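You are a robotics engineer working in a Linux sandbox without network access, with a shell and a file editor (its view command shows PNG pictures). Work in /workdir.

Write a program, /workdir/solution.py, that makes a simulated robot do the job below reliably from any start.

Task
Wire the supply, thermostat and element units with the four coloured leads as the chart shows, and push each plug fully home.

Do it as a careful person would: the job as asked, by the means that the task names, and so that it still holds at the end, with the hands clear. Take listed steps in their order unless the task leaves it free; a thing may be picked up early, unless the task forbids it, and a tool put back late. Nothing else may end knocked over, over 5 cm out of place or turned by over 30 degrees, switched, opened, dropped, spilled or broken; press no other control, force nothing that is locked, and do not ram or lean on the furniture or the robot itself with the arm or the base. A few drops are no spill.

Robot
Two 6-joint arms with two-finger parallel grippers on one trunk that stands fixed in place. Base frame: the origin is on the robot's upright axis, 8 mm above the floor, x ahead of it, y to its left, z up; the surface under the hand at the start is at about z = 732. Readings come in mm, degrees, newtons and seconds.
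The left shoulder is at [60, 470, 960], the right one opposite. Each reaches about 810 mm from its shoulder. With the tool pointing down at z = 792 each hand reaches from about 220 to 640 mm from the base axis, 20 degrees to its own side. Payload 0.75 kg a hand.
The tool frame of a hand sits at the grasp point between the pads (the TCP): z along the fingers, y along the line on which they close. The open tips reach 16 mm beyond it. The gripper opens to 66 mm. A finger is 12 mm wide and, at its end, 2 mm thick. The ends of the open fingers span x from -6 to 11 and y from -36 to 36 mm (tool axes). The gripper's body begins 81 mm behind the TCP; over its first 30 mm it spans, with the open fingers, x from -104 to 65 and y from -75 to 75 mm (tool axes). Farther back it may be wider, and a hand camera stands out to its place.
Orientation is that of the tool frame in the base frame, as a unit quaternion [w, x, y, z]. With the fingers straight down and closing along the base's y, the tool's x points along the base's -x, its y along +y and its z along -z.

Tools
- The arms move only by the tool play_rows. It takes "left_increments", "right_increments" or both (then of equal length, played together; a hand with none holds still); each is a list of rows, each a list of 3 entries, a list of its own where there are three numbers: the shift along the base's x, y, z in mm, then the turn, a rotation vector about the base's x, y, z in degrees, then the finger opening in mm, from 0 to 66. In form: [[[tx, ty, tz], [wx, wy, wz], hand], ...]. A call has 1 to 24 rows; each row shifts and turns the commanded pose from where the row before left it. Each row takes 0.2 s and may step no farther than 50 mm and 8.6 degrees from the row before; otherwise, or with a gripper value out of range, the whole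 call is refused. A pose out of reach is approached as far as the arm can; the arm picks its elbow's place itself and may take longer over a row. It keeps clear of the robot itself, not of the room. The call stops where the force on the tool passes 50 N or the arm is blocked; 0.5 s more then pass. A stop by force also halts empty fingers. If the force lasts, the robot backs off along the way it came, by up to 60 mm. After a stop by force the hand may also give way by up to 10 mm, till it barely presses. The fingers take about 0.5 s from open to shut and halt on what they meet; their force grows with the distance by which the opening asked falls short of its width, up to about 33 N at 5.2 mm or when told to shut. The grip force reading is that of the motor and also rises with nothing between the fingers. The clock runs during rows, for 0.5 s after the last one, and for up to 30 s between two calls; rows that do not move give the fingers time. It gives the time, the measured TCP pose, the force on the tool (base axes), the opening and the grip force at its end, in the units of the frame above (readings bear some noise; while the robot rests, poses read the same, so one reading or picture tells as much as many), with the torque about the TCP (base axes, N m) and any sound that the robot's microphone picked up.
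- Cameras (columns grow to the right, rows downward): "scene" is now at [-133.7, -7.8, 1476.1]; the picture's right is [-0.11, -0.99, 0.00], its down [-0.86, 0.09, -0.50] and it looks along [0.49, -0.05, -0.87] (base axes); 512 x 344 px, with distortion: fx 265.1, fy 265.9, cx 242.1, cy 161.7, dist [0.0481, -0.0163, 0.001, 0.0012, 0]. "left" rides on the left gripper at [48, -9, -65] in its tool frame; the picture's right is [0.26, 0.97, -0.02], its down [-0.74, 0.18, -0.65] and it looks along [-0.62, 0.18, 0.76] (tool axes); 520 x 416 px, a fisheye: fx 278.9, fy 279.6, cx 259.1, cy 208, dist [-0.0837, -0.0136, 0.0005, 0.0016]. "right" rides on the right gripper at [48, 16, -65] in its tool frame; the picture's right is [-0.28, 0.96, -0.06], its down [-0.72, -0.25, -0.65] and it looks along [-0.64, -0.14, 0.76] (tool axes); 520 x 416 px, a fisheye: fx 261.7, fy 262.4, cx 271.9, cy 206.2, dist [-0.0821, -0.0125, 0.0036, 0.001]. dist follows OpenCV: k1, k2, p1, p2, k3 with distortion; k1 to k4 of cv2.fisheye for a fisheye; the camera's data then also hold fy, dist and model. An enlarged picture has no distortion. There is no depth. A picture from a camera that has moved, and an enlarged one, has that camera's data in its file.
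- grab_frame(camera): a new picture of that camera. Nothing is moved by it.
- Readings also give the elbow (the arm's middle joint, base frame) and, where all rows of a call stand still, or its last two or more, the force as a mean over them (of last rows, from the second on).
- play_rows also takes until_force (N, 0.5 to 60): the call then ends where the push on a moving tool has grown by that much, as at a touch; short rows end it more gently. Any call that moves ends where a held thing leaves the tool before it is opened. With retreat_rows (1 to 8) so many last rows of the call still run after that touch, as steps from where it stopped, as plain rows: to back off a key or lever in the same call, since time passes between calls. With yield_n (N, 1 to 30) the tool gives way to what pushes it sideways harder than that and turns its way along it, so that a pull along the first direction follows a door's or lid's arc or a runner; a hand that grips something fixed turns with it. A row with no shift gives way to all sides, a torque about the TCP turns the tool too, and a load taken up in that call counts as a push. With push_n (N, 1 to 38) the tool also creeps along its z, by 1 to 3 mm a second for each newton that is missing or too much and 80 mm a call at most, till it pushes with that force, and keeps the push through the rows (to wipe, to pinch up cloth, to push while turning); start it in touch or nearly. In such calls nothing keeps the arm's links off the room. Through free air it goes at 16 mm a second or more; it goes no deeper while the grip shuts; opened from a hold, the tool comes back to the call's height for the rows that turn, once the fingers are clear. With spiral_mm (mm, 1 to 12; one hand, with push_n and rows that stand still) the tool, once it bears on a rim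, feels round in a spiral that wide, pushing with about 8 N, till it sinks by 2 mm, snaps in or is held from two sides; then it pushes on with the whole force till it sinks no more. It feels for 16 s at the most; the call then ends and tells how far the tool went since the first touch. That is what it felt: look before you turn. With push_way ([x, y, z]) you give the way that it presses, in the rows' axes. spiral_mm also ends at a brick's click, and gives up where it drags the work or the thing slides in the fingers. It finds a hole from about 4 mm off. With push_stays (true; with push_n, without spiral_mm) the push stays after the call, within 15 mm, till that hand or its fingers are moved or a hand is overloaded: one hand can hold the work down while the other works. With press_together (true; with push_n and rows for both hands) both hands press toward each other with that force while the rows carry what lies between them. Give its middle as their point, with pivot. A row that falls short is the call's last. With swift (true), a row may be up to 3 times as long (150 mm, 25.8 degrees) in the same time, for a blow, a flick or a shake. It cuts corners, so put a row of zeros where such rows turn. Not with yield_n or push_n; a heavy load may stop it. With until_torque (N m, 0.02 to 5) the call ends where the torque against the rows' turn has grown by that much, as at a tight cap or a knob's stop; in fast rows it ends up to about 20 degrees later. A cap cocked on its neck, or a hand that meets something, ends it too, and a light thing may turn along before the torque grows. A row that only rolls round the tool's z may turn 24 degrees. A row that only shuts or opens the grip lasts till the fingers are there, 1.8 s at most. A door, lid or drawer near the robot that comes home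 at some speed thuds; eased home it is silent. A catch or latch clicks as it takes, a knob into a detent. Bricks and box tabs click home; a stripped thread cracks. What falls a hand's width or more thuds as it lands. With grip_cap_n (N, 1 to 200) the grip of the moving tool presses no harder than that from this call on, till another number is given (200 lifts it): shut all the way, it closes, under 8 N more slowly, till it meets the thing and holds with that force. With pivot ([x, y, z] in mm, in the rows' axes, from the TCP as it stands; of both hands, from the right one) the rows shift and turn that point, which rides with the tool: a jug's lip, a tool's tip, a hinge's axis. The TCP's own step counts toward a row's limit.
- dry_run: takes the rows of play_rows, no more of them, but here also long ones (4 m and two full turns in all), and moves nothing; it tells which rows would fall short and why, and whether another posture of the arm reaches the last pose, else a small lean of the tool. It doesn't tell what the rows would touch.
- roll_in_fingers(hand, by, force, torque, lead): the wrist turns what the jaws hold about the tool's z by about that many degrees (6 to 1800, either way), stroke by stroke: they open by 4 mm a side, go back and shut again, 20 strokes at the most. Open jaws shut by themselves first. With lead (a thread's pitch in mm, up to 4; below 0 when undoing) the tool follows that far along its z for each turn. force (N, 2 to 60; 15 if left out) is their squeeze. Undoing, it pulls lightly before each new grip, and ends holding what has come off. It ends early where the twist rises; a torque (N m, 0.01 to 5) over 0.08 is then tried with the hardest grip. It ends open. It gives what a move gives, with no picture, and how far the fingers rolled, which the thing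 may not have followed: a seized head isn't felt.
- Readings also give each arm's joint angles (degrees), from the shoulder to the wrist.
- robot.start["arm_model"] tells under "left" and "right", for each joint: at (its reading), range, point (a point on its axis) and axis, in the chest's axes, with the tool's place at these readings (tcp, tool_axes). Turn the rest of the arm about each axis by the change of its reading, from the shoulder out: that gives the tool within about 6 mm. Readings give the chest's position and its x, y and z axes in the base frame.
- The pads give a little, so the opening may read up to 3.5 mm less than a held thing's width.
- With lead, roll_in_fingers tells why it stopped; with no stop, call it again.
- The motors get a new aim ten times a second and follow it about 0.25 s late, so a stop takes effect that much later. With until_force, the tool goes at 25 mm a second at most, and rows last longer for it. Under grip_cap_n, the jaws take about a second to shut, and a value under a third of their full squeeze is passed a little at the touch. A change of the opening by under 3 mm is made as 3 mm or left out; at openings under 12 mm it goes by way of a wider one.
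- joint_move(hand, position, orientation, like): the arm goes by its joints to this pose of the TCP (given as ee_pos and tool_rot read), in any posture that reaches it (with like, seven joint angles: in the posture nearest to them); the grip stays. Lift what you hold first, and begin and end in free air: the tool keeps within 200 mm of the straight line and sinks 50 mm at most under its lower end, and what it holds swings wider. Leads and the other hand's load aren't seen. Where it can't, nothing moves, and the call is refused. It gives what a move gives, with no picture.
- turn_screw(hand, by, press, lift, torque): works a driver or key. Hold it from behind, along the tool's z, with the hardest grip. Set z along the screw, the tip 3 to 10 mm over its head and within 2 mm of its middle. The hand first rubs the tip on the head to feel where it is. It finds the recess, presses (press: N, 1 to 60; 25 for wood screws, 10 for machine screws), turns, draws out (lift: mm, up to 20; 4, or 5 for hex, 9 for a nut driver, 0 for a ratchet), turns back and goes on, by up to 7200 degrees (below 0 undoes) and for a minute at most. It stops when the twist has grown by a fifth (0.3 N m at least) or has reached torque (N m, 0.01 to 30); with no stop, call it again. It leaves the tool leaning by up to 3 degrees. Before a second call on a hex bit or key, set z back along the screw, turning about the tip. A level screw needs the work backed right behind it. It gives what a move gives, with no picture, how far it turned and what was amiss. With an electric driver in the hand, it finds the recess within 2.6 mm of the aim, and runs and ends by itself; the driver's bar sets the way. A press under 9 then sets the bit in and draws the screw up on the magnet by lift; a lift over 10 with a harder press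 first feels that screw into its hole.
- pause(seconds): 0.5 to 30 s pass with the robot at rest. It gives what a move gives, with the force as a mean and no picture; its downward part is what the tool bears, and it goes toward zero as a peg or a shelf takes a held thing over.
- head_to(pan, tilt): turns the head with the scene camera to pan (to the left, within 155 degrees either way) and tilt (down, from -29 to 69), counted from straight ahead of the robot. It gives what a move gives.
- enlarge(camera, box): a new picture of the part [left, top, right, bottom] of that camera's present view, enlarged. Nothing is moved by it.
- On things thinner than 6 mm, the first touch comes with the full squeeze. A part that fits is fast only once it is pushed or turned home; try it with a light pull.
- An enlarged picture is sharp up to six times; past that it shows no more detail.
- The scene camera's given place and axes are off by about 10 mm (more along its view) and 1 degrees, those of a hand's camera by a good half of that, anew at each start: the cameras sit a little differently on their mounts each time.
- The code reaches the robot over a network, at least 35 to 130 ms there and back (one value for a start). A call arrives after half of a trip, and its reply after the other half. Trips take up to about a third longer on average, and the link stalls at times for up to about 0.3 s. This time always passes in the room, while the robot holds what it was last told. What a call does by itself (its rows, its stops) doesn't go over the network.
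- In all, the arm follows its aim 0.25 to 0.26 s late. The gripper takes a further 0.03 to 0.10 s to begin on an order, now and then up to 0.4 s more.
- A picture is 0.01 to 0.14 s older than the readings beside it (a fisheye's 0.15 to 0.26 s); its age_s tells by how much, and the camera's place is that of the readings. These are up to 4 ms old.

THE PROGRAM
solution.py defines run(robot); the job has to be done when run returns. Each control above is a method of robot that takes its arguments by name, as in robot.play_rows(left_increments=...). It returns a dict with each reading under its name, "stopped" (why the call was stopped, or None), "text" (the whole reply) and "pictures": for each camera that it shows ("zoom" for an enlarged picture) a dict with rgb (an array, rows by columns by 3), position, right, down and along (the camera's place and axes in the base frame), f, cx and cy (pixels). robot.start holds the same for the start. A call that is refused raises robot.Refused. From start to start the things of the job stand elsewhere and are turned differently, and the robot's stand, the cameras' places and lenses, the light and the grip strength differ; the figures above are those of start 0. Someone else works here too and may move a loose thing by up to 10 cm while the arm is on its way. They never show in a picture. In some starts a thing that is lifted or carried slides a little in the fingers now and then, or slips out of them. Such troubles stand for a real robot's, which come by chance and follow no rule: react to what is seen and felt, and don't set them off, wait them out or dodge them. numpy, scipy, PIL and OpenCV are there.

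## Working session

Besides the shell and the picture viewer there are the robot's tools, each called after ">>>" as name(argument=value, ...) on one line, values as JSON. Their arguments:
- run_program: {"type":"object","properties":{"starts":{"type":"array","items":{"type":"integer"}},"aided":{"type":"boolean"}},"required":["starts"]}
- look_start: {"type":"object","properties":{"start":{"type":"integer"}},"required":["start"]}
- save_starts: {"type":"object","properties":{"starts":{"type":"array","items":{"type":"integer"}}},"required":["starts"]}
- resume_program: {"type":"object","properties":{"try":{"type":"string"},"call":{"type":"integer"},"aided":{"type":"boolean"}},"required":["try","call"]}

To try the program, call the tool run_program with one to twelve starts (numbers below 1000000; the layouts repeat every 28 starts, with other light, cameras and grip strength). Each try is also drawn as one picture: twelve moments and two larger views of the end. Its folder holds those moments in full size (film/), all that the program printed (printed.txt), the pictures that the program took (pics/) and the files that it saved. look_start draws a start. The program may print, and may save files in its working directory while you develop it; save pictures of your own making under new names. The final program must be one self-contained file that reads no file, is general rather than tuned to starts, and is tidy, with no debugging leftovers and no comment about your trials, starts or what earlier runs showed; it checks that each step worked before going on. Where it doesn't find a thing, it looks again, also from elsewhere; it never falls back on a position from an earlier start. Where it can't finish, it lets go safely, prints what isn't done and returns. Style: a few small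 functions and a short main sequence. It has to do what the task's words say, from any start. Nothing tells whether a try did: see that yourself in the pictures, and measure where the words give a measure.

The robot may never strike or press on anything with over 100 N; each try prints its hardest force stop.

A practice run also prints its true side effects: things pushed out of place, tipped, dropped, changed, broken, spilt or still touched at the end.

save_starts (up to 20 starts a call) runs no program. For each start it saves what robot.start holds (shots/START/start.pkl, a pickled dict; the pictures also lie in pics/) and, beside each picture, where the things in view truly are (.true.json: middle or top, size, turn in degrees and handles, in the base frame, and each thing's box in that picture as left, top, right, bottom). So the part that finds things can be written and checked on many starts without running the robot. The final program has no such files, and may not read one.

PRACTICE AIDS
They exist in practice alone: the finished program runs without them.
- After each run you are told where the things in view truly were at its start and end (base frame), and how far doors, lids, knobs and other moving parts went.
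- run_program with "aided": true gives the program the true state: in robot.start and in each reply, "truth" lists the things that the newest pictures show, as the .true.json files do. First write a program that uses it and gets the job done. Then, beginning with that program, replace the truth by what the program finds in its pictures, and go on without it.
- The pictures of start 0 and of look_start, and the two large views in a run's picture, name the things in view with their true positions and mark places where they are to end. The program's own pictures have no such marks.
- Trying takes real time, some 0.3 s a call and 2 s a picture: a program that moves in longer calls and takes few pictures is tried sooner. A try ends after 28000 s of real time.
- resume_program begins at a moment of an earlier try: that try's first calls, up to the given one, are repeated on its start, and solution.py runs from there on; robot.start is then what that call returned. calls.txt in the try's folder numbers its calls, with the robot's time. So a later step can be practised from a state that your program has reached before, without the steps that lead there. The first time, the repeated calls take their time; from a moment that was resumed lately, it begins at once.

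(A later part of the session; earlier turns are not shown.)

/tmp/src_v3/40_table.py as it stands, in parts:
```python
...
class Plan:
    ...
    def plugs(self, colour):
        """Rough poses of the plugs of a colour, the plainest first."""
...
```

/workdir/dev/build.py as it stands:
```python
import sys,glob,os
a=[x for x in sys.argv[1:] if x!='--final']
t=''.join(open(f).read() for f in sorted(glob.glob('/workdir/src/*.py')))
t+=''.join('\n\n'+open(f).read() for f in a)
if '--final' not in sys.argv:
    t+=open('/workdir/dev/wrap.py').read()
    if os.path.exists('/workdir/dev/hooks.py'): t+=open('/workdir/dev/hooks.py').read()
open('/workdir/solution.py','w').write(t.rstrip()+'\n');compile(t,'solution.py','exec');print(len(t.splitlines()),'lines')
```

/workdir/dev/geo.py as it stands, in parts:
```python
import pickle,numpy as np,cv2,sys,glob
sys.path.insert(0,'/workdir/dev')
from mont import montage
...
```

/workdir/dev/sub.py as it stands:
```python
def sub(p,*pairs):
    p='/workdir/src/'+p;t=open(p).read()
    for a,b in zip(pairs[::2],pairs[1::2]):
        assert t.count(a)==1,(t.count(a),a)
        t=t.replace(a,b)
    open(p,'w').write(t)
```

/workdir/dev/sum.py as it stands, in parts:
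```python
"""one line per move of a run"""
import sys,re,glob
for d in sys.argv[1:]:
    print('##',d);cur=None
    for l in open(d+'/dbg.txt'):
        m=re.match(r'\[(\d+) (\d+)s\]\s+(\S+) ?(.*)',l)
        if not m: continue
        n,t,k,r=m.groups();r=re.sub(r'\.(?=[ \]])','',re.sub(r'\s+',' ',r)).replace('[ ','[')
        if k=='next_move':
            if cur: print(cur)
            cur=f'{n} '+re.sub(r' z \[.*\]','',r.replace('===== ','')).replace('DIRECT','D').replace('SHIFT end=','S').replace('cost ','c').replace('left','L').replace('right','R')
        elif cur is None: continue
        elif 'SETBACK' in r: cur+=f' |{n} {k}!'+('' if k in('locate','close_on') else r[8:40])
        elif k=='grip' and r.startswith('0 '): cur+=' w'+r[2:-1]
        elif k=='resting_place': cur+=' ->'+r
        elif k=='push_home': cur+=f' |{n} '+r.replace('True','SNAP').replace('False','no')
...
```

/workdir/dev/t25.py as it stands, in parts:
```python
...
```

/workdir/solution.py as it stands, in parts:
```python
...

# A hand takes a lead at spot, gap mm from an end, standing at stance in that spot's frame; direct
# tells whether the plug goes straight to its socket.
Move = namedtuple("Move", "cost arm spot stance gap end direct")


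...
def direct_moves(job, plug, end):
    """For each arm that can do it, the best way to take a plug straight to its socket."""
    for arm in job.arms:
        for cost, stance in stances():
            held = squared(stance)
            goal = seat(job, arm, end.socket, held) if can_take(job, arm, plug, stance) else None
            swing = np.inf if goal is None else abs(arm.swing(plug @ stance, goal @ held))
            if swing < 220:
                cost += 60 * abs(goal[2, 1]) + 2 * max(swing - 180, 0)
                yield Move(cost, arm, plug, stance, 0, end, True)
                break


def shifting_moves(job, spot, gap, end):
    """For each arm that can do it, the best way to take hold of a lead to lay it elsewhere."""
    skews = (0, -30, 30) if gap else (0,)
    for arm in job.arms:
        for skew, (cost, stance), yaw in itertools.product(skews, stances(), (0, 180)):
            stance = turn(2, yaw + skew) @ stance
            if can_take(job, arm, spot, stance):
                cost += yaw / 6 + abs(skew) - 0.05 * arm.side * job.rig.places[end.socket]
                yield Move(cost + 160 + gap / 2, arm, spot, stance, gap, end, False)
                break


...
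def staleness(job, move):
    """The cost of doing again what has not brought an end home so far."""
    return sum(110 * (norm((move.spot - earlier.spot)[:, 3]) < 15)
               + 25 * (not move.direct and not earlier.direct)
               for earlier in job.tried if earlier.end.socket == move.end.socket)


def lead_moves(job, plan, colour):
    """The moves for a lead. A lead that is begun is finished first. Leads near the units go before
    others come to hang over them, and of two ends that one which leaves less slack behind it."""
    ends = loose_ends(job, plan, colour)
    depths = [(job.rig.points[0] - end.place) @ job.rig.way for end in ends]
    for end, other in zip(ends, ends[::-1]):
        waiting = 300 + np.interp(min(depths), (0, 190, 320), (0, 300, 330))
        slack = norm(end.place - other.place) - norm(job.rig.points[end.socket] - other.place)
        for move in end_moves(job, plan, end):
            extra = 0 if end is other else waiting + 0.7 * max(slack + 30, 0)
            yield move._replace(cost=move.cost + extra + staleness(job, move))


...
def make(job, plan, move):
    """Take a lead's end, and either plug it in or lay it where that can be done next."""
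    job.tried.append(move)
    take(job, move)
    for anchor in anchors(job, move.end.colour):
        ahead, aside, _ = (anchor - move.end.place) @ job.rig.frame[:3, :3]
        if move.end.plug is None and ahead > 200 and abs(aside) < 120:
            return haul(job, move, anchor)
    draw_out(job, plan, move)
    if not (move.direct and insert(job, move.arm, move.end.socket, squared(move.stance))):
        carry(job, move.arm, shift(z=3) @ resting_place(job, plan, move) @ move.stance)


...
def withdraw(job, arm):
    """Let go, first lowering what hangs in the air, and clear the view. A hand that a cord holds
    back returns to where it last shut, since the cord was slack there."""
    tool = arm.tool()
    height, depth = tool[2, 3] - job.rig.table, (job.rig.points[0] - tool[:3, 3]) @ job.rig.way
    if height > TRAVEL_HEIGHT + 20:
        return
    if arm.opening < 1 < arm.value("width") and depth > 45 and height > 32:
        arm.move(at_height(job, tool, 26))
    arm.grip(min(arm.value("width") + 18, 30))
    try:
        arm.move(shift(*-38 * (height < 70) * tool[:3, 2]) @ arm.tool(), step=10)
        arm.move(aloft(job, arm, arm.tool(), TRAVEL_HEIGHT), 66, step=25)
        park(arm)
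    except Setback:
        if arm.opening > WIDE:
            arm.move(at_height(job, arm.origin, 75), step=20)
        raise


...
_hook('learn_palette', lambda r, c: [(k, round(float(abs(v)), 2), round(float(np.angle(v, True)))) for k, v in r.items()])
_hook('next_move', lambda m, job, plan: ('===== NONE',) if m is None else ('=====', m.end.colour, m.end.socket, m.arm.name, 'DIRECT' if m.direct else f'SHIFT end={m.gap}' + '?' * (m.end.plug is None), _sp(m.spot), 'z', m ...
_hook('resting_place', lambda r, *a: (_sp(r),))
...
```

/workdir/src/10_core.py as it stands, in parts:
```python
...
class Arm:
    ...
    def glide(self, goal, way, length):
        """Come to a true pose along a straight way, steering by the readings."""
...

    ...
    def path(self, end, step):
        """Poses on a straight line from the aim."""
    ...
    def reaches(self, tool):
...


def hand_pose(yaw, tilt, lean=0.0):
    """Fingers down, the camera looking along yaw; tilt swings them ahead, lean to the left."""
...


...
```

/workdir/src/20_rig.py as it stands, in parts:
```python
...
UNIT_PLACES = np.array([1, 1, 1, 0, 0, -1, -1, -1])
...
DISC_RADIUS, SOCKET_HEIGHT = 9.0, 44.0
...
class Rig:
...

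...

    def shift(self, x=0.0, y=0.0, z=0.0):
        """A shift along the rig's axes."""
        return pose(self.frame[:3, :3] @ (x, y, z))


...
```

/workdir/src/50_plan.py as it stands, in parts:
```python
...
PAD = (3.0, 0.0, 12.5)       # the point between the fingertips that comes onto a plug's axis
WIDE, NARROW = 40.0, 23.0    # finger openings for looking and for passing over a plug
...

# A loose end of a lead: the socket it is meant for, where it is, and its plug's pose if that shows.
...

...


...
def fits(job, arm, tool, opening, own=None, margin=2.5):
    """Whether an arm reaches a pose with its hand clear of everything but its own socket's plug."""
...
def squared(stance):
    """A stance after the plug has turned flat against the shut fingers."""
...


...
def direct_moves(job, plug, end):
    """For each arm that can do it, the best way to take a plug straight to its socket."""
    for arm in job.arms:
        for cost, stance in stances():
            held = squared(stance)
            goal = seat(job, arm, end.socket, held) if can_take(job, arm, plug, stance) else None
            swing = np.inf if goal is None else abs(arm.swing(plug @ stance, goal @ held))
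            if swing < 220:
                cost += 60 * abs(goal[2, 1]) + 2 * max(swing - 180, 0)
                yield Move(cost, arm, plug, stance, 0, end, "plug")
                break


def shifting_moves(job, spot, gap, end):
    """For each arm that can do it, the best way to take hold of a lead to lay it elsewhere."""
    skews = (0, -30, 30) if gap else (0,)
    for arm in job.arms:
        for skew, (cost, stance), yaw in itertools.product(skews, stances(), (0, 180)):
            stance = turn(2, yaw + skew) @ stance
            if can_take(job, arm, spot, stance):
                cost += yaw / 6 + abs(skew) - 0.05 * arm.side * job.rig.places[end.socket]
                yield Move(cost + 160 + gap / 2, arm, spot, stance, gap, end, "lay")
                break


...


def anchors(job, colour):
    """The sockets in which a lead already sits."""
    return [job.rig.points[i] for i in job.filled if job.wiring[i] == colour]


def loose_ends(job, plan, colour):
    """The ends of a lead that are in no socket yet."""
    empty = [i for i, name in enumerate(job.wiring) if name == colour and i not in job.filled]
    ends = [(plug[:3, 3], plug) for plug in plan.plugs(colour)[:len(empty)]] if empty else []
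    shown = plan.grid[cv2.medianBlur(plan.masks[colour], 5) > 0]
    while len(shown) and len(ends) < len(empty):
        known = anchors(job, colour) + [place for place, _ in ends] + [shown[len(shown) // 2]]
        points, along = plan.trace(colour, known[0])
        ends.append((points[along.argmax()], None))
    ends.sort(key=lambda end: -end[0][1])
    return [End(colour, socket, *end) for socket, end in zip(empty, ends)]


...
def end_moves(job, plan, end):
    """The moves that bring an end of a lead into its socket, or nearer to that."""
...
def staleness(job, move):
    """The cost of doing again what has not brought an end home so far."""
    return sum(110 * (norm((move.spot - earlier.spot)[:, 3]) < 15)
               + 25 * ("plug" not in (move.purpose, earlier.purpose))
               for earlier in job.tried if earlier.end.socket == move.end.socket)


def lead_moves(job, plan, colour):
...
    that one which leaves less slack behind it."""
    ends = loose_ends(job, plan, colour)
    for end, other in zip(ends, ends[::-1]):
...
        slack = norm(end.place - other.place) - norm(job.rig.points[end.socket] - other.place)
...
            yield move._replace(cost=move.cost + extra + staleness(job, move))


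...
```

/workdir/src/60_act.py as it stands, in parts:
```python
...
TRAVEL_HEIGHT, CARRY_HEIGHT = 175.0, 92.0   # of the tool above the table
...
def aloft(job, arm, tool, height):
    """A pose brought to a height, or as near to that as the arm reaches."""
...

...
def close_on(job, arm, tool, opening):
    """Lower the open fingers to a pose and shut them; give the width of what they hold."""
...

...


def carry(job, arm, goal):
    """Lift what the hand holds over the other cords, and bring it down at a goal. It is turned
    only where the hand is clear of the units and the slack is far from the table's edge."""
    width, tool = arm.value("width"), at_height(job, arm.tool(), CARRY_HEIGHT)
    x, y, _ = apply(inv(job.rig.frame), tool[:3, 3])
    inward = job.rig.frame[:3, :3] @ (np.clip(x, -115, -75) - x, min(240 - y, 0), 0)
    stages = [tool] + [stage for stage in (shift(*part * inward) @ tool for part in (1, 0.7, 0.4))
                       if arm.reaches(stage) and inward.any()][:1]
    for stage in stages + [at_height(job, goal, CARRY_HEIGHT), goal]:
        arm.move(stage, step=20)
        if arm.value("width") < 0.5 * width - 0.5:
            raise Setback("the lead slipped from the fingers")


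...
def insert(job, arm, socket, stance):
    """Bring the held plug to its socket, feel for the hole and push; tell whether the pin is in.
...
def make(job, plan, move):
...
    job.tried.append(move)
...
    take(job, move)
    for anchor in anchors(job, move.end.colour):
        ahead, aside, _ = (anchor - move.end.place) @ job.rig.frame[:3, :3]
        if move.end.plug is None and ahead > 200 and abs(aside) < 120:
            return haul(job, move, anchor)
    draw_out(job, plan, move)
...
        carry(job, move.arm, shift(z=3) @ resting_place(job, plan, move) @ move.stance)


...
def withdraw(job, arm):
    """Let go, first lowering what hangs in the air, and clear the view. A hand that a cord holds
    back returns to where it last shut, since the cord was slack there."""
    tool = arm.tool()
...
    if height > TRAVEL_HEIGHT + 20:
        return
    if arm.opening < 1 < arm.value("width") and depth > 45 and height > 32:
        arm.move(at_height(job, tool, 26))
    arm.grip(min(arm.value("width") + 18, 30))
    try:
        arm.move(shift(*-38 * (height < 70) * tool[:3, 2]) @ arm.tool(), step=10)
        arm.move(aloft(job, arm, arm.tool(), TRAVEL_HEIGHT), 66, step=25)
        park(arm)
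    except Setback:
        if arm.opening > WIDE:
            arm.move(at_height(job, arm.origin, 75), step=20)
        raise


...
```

View /workdir/view/m.png

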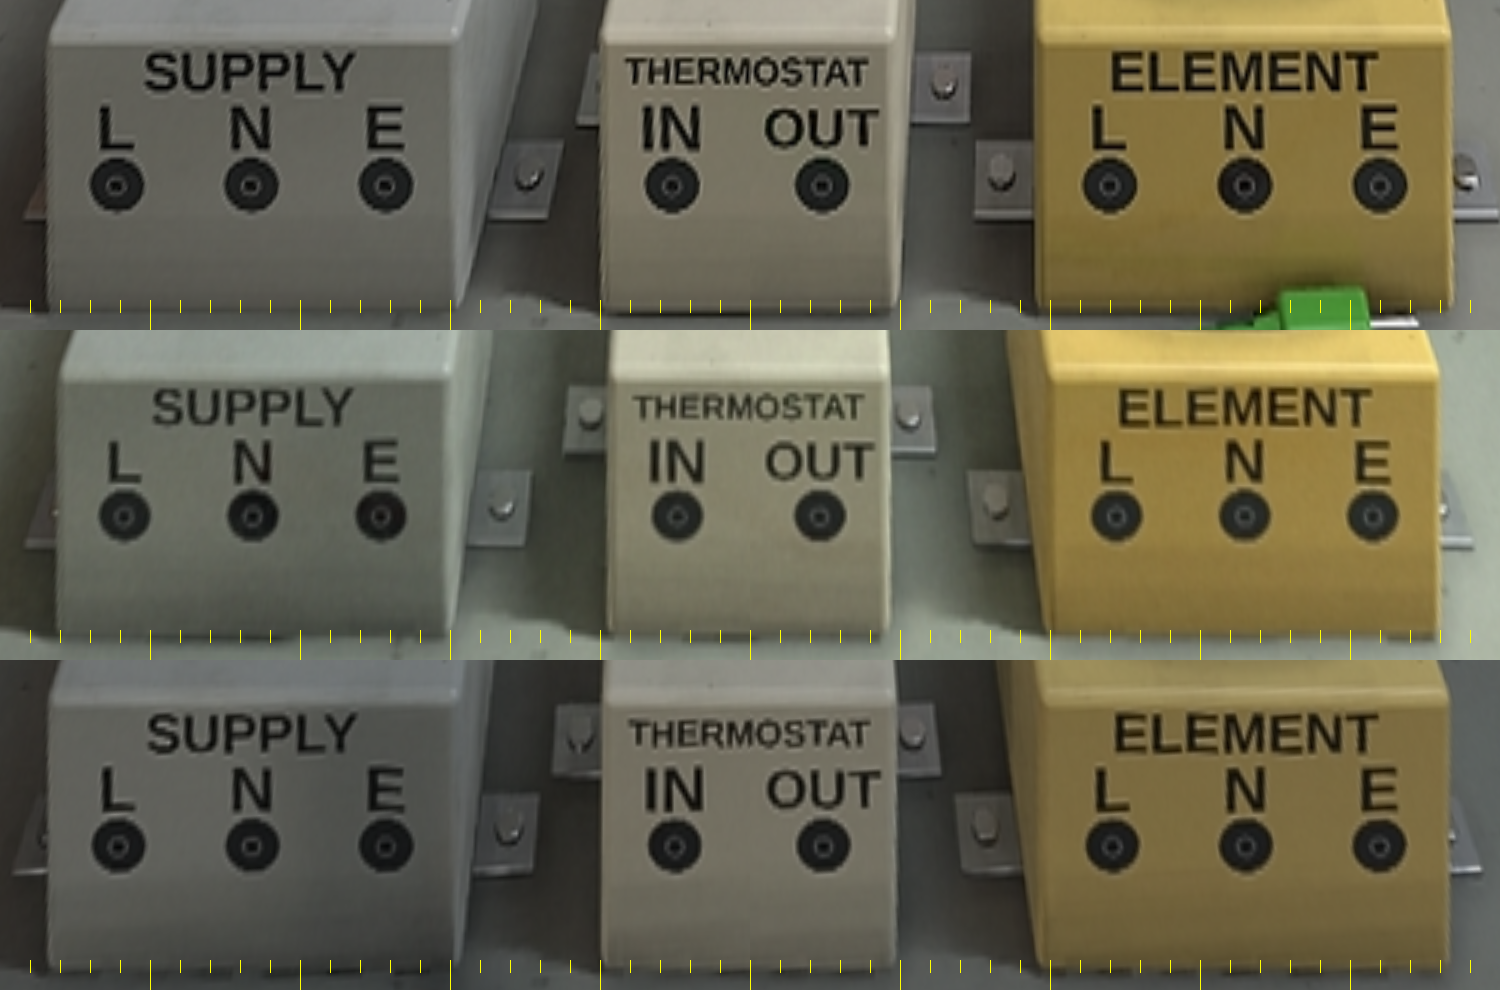

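```bash
cd /workdir && cat > /tmp/p3.py <<'E'
import sys;sys.path.insert(0,'/workdir/dev')
from sub import sub
sub('20_rig.py',
'''    def shift(self, x=0.0, y=0.0, z=0.0):
''','''    def before(self, point):
        """How far a point lies in front of the units' faces."""
        return (self.points[0] - point) @ self.way

    def shift(self, x=0.0, y=0.0, z=0.0):
''')
sub('50_plan.py',
"""# A hand takes a lead at spot, gap mm from an end, standing at stance in that spot's frame; direct
# tells whether the plug goes straight to its socket.
Move = namedtuple("Move", "cost arm spot stance gap end direct")
""","""# A hand meets a lead at spot, gap mm from an end, standing at stance in that spot's frame. Its
# purpose is to "plug" that end in, to "lay" it elsewhere or to "rake" its cord off the units.
Move = namedtuple("Move", "cost arm spot stance gap end purpose")
""",
"stance, 0, end, True)","stance, 0, end, \"plug\")",
"stance, gap, end, False)","stance, gap, end, \"lay\")",
'''def anchors(job, colour):
''','''def raking_moves(job, end):
    """The ways to get behind a cord that runs along the units: from the gaps between them."""
    stance = hand_pose(0, 36) @ inv(shift(*PAD))
    for arm, socket in itertools.product(job.arms, np.flatnonzero(np.diff(UNIT_PLACES))):
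        spot = job.rig.frame @ shift(9, job.rig.places[socket:socket + 2].mean(), 7 - SOCKET_HEIGHT)
        if fits(job, arm, spot @ shift(-RAKE) @ stance, 0) and arm.reaches(spot @ stance):
            cost = 330 + norm(spot[:3, 3] - end.place) / 2 + norm(spot[:3, 3] - arm.shoulder) / 50
            yield Move(cost, arm, spot, stance, 0, end, "rake")


def anchors(job, colour):
''',
"""WIDE, NARROW = 40.0, 23.0    # finger openings for looking and for passing over a plug
""","""WIDE, NARROW = 40.0, 23.0    # finger openings for looking and for passing over a plug
RAKE = 100.0                 # the length of a stroke that draws a cord off the units
""",
"""25 * (not move.direct and not earlier.direct)""","""25 * ("plug" not in (move.purpose, earlier.purpose))""",
'''    """The moves for a lead. A lead that is begun is finished first. Leads near the units go before
    others come to hang over them, and of two ends that one which leaves less slack behind it."""
    ends = loose_ends(job, plan, colour)
    depths = [(job.rig.points[0] - end.place) @ job.rig.way for end in ends]
    for end, other in zip(ends, ends[::-1]):
        waiting = 300 + np.interp(min(depths), (0, 190, 320), (0, 300, 330))
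        slack = norm(end.place - other.place) - norm(job.rig.points[end.socket] - other.place)
        for move in end_moves(job, plan, end):
            extra = 0 if end is other else waiting + 0.7 * max(slack + 30, 0)
            yield move._replace(cost=move.cost + extra + staleness(job, move))
''','''    """The moves for a lead. First come a lead that is begun and an end that is cornered against
    the units. Then leads near the units go before others come to hang over them, and of two ends
    that one which leaves less slack behind it."""
    ends = loose_ends(job, plan, colour)
    for end, other in zip(ends, ends[::-1]):
        moves, depth = list(end_moves(job, plan, end)), job.rig.before(end.place)
        cornered = depth < 60 and all(move.purpose != "plug" for move in moves)
        waiting = np.interp(min(depth, job.rig.before(other.place)), (0, 190, 320), (300, 600, 630))
        slack = norm(end.place - other.place) - norm(job.rig.points[end.socket] - other.place)
        extra = 0 if end is other or cornered else waiting + 0.7 * max(slack + 30, 0)
        for move in moves + list(raking_moves(job, end) if cornered else ()):
            yield move._replace(cost=move.cost + extra + staleness(job, move))
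''')
sub('60_act.py',
'''def carry(job, arm, goal):
''','''def rake(job, move):
    """Set the shut fingers down behind a cord and draw it into the open."""
    arm, tool = move.arm, move.spot @ move.stance
    arm.move(aloft(job, arm, tool, TRAVEL_HEIGHT), 0, step=45)
    close_on(job, arm, tool, 0)
    arm.glide(job.rig.shift(-RAKE) @ tool, -job.rig.way, RAKE)
    arm.move(job.rig.shift(18, 0, 12) @ arm.tool(), step=10)


def carry(job, arm, goal):
''',
'''    """Take a lead's end, and either plug it in or lay it where that can be done next."""
    job.tried.append(move)
''','''    """Plug a lead's end in, or bring it to where that can be done next."""
    job.tried.append(move)
    if move.purpose == "rake":
        return rake(job, move)
''',
"""    if not (move.direct and insert(job, move.arm, move.end.socket, squared(move.stance))):
""","""    if move.purpose == "lay" or not insert(job, move.arm, move.end.socket, squared(move.stance)):
""",
"""    height, depth = tool[2, 3] - job.rig.table, (job.rig.points[0] - tool[:3, 3]) @ job.rig.way
""","""    height, depth = tool[2, 3] - job.rig.table, job.rig.before(tool[:3, 3])
""")
E
python3 /tmp/p3.py && sed -i "s/'DIRECT' if m.direct else f'SHIFT end={m.gap}'/'DIRECT' if m.purpose == 'plug' else f'SHIFT end={999 if m.purpose == \"rake\" else m.gap}'/" dev/hooks.py && sed -i "s/if not m.direct:/if m.purpose=='lay':/; s/'' if m.direct else 'S%d\/'%m.gap/'' if m.purpose=='plug' else m.purpose[0].upper()+'%d\/'%m.gap/" dev/t18.py && python3 dev/t18.py && python3 dev/resume.py runs/039_start38 459
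```

```text
0 3:rL50/202 0:l300 5:l416 7:r560 2:l561 4:l596 6:r641 1:l665 3.2
1 2:lL182/298 7:r341 0:l413 5:r554 3:r605 4:r663 6:r669 1:rL242/905 3.2
2 0:lL62/181 7:r445 3:r544 2:l549 5:r637 4:l674 1:lL0/811 6:rL0/821 3.8
3 0:l417 5:r429 7:r560 3:r572 2:l592 4:l597 1:l637 6:r637 2.5
4 7:r404 0:l473 2:l517 3:r538 4:r611 5:r629 6:r631 1:l651 2.7
5 0:l406 3:l542 5:l581 4:l594 7:r604 2:l607 1:l644 6:rL38/844 3.2
6 2:l432 0:l461 3:r573 5:r598 1:l618 7:rL0/622 4:l676 6:rL38/822! 3.0
7 0:l402 7:r477 2:l586 5:r601 4:l719 3:rL0/734 1:lL0/835 6:rL38/854 3.8
8 7:r532 3:r596 5:r625 1:l637 2:l645 0:rL38/646 4:rL38/793 6:rL38/831 3.2
9 6:r402 0:l412 7:r506 1:l558 2:l585 3:r593 5:r626 4:lL0/874 2.9
10 7:lL170/271 0:l468 2:l512 5:r514 4:l589 6:r635 1:l650 3:rL0/801 3.3
11 7:rL38/169 2:l437 0:l507 3:l564 6:r603 4:r612 5:r664 1:lL38/774 2.6
12 0:l465 7:r542 3:r544 5:r598 1:l618 2:l628 6:r633 4:r653 2.5
13 3:rL0/228 4:rL134/242 5:rL0/505 7:r531 0:lL0/535 2:l645 1:lL38/805 6:rL38/819 4.9
14 7:rL230/265 2:l378 0:l487 3:r540 5:r630 6:r639 4:r652 1:l666 2.9
15 0:lL50/211 3:rL0/214 7:r420 2:l490 5:l574 4:l668 6:rL38/817 1:lL74/841 3.6
16 3:rL146/270 7:rL110/271 0:l390 2:l480 5:r540 1:l653 4:r667 6:rL182/884 2.6
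17 0:rL0/186 7:r396 2:l501 3:r561 5:r600 6:r608 1:r704 4:r707 3.7
18 5:r526 7:r531 3:l595 4:l595 6:r629 0:lL0/641 2:l671 1:rL38/801 2.7
19 2:lL62/221 7:r338 0:l503 3:r559 6:r627 1:l628 5:r642 4:lL86/818 3.4
20 0:l398 7:r535 4:l593 3:r628 1:l648 2:l670 5:lL146/677 6:rL0/860 3.4
21 7:r441 4:r466 2:l480 0:l500 5:r551 3:r597 1:l646 6:rL50/840 2.6
22 0:l463 2:l547 3:l611 5:l629 7:rL0/631 1:l638 6:r647 4:l663 2.9
23 0:l398 7:r473 5:r473 4:l494 2:l564 1:l648 3:rL0/693 6:rL0/803 3.7
24 0:lL62/217 3:l421 5:l477 4:l553 2:l613 6:r620 7:r650 1:l694 3.1
25 0:l380 7:r392 2:l499 3:r526 6:r588 4:r607 1:l630 5:r652 2.6
26 0:l390 7:r500 2:l525 3:r603 6:r622 1:l657 5:rL50/823 4:lL50/878 3.2
27 7:rL0/186 2:lL38/209 0:l463 5:lL0/533 4:l553 3:r572 6:r576 1:l626 4.1
1375 lines
resume at call 454
```

>>> resume_program(try="runs/039_start38", call=454)

```text
start 38: the program ran to its end; ended at 599 s after 126 calls; force stops 0; side effects: none; picture: runs/040_start38/film.png
truly, at the start (base frame, mm): blue lead middle [253.0, 126.0, 741.0]; blue plug middle [305.0, 323.0, 745.0], turned -73.0 degrees; blue plug middle [270.0, -103.0, 745.0], turned -58.0 degrees; red lead middle [332.0, 102.0, 742.0]; red plug middle [383.0, 256.0, 745.0], turned -92.0 degrees; red plug middle [326.0, -60.0, 745.0], turned 38.0 degrees; green lead middle [409.0, 93.0, 744.0]; green plug middle [223.0, 223.0, 748.0], turned 108.0 degrees; green plug middle [504.0, -121.0, 745.0], turned -180.0 degrees; brown lead middle [458.0, 4.0, 741.0]; brown plug middle [398.0, 182.0, 745.0], turned -73.0 degrees; brown plug middle [405.0, -160.0, 745.0], turned -82.0 degrees
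truly, at the end (base frame, mm): blue lead middle [411.0, 83.0, 757.0]; blue plug middle [507.0, 241.0, 783.0], turned -55.0 degrees; blue plug middle [505.0, -89.0, 783.0], turned -90.0 degrees; red lead middle [414.0, 11.0, 769.0]; red plug middle [506.0, 51.0, 783.0], turned -52.0 degrees; red plug middle [505.0, -44.0, 783.0], turned 119.0 degrees; green lead middle [444.0, 49.0, 756.0]; green plug middle [507.0, 196.0, 783.0], turned -89.0 degrees; green plug middle [504.0, -133.0, 783.0], turned 89.0 degrees; brown lead middle [411.0, 194.0, 760.0]; brown plug middle [508.0, 286.0, 783.0], turned -74.0 degrees; brown plug middle [506.0, 101.0, 783.0], turned 134.0 degrees
All eight plugs are home.
```

```bash
cd /workdir; cp -r src /tmp/src_v4; python3 dev/sum.py runs/040_start38; python3 dev/t25.py $(grep next_move runs/040_start38/dbg.txt | sed 's/^\[\([0-9]*\).*/040\/38:\1/'); sed -n 4,60p runs/040_start38/dbg.txt | awk 'NR%4==1' | cut -c1-120; python3 dev/build.py
```

```text
## runs/040_start38
11 green 7 L S999 [521 3 748 -1] c400 w0.0
71 green 7 R D [447 -110 748 -80] c16 w13.9 w13.3 |118 SNAP [-1.18 0.69 -0.21]
[8 484s] fit_plug scene [ 0.74 -0.27 -0.01 -0.41 -0.73 -0.76] 0.42
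[11 484s] next_move ===== green 7 left SHIFT end=999 [521.   3. 748.  -1.] z [ 0.59  0.   -0.81] cost 400
[17 495s]    adv 0.00 [-0.03 -0.76  1.98 -0.57 -0.35 -0.11] [ 2.8 -4.6  1.7] 
[20 497s] close_on [-0.11 -0.17  0.09 -0.64 -0.35 -0.25] 0.00
[24 501s]    adv 0.00 [ 1.61  2.22 -1.73 -0.45 -0.38  0.3 ] [ 14.6 -18.3  -7. ] 
[28 504s]    adv 0.00 [-2.69 -1.55 -1.65 -0.09 -0.24 -0.06] [  9.6 -14.3  -9.6] 
[32 507s]    adv 0.00 [ 0.71  0.4  -0.45  0.13  0.02  0.01] [ 13.  -18.6  -9. ] 
[36 510s]    adv 0.00 [-0.07  0.74  0.73  0.14 -0.13  0.02] [ 12.3 -19.4  -8.7] 
[40 513s]    adv 0.00 [-0.86  0.28 -0.48  0.14 -0.13  0.03] [ 11.2 -18.7  -8.6] 
[44 516s]    adv 0.00 [ 0.14  0.13  1.81  0.15 -0.24  0.04] [ 10.3 -17.6  -8.8] 
[48 519s]    adv 0.00 [ 0.35 -0.33 -0.6   0.15 -0.24  0.04] [ 10.5 -18.7  -8. ] 
[52 522s]    adv 0.00 [ 0.15  0.61  0.29  0.16 -0.24  0.05] [  9.9 -18.6  -8.6] 
[56 526s]    adv 0.00 [-0.75 -0.35 -0.03  0.16 -0.24  0.05] [  9.5 -16.6  -8.7] 
[60 529s]    adv 0.00 [-0.14 -0.81  0.07  0.09 -0.36 -0.08] [  7.7 -15.2  -8.1] 
[67 540s] fit_plug scene [ 0.88 -0.05  0.01  1.2  -0.76 -0.42] 0.40
1360 lines
```

View /workdir/view/m.png

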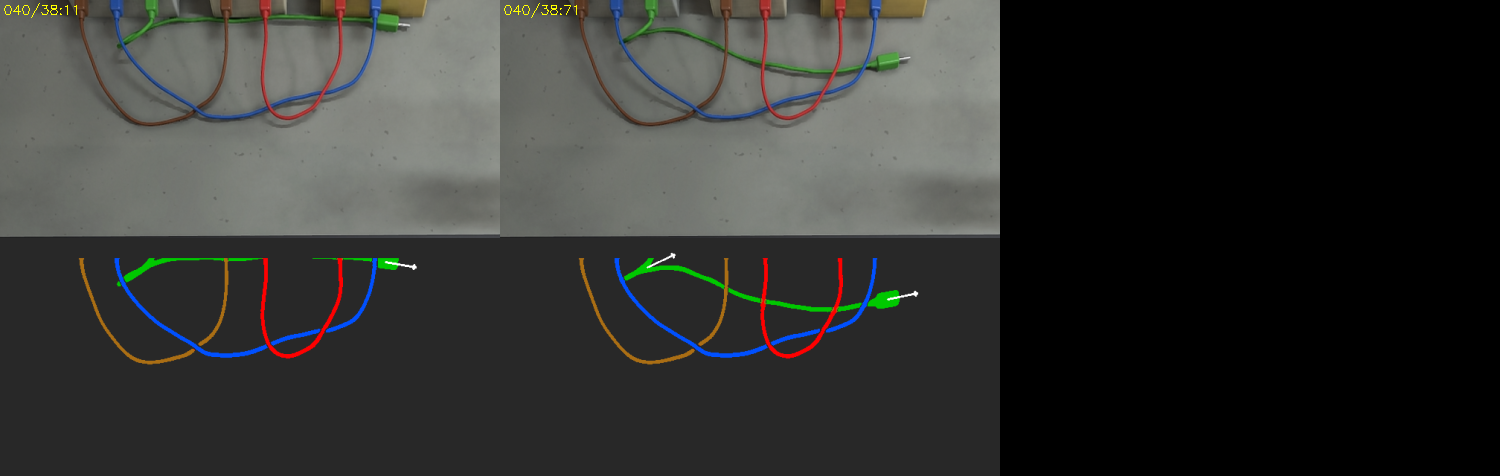

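```bash
cd /workdir && cat > /tmp/p4.py <<'E'
import sys;sys.path.insert(0,'/workdir/dev')
from sub import sub
sub('50_plan.py',
"""    ends = [(plug[:3, 3], plug) for plug in plan.plugs(colour)[:len(empty)]] if empty else []
""","""    ends = [(plug[:3, 3], plug) for plug in (plan.plugs(colour) if empty else ())
            if all(norm(plug[:3, 3] - anchor) > 55 for anchor in anchors(job, colour))][:len(empty)]
""")
E
python3 /tmp/p4.py; python3 dev/build.py
```

```text
1361 lines
```

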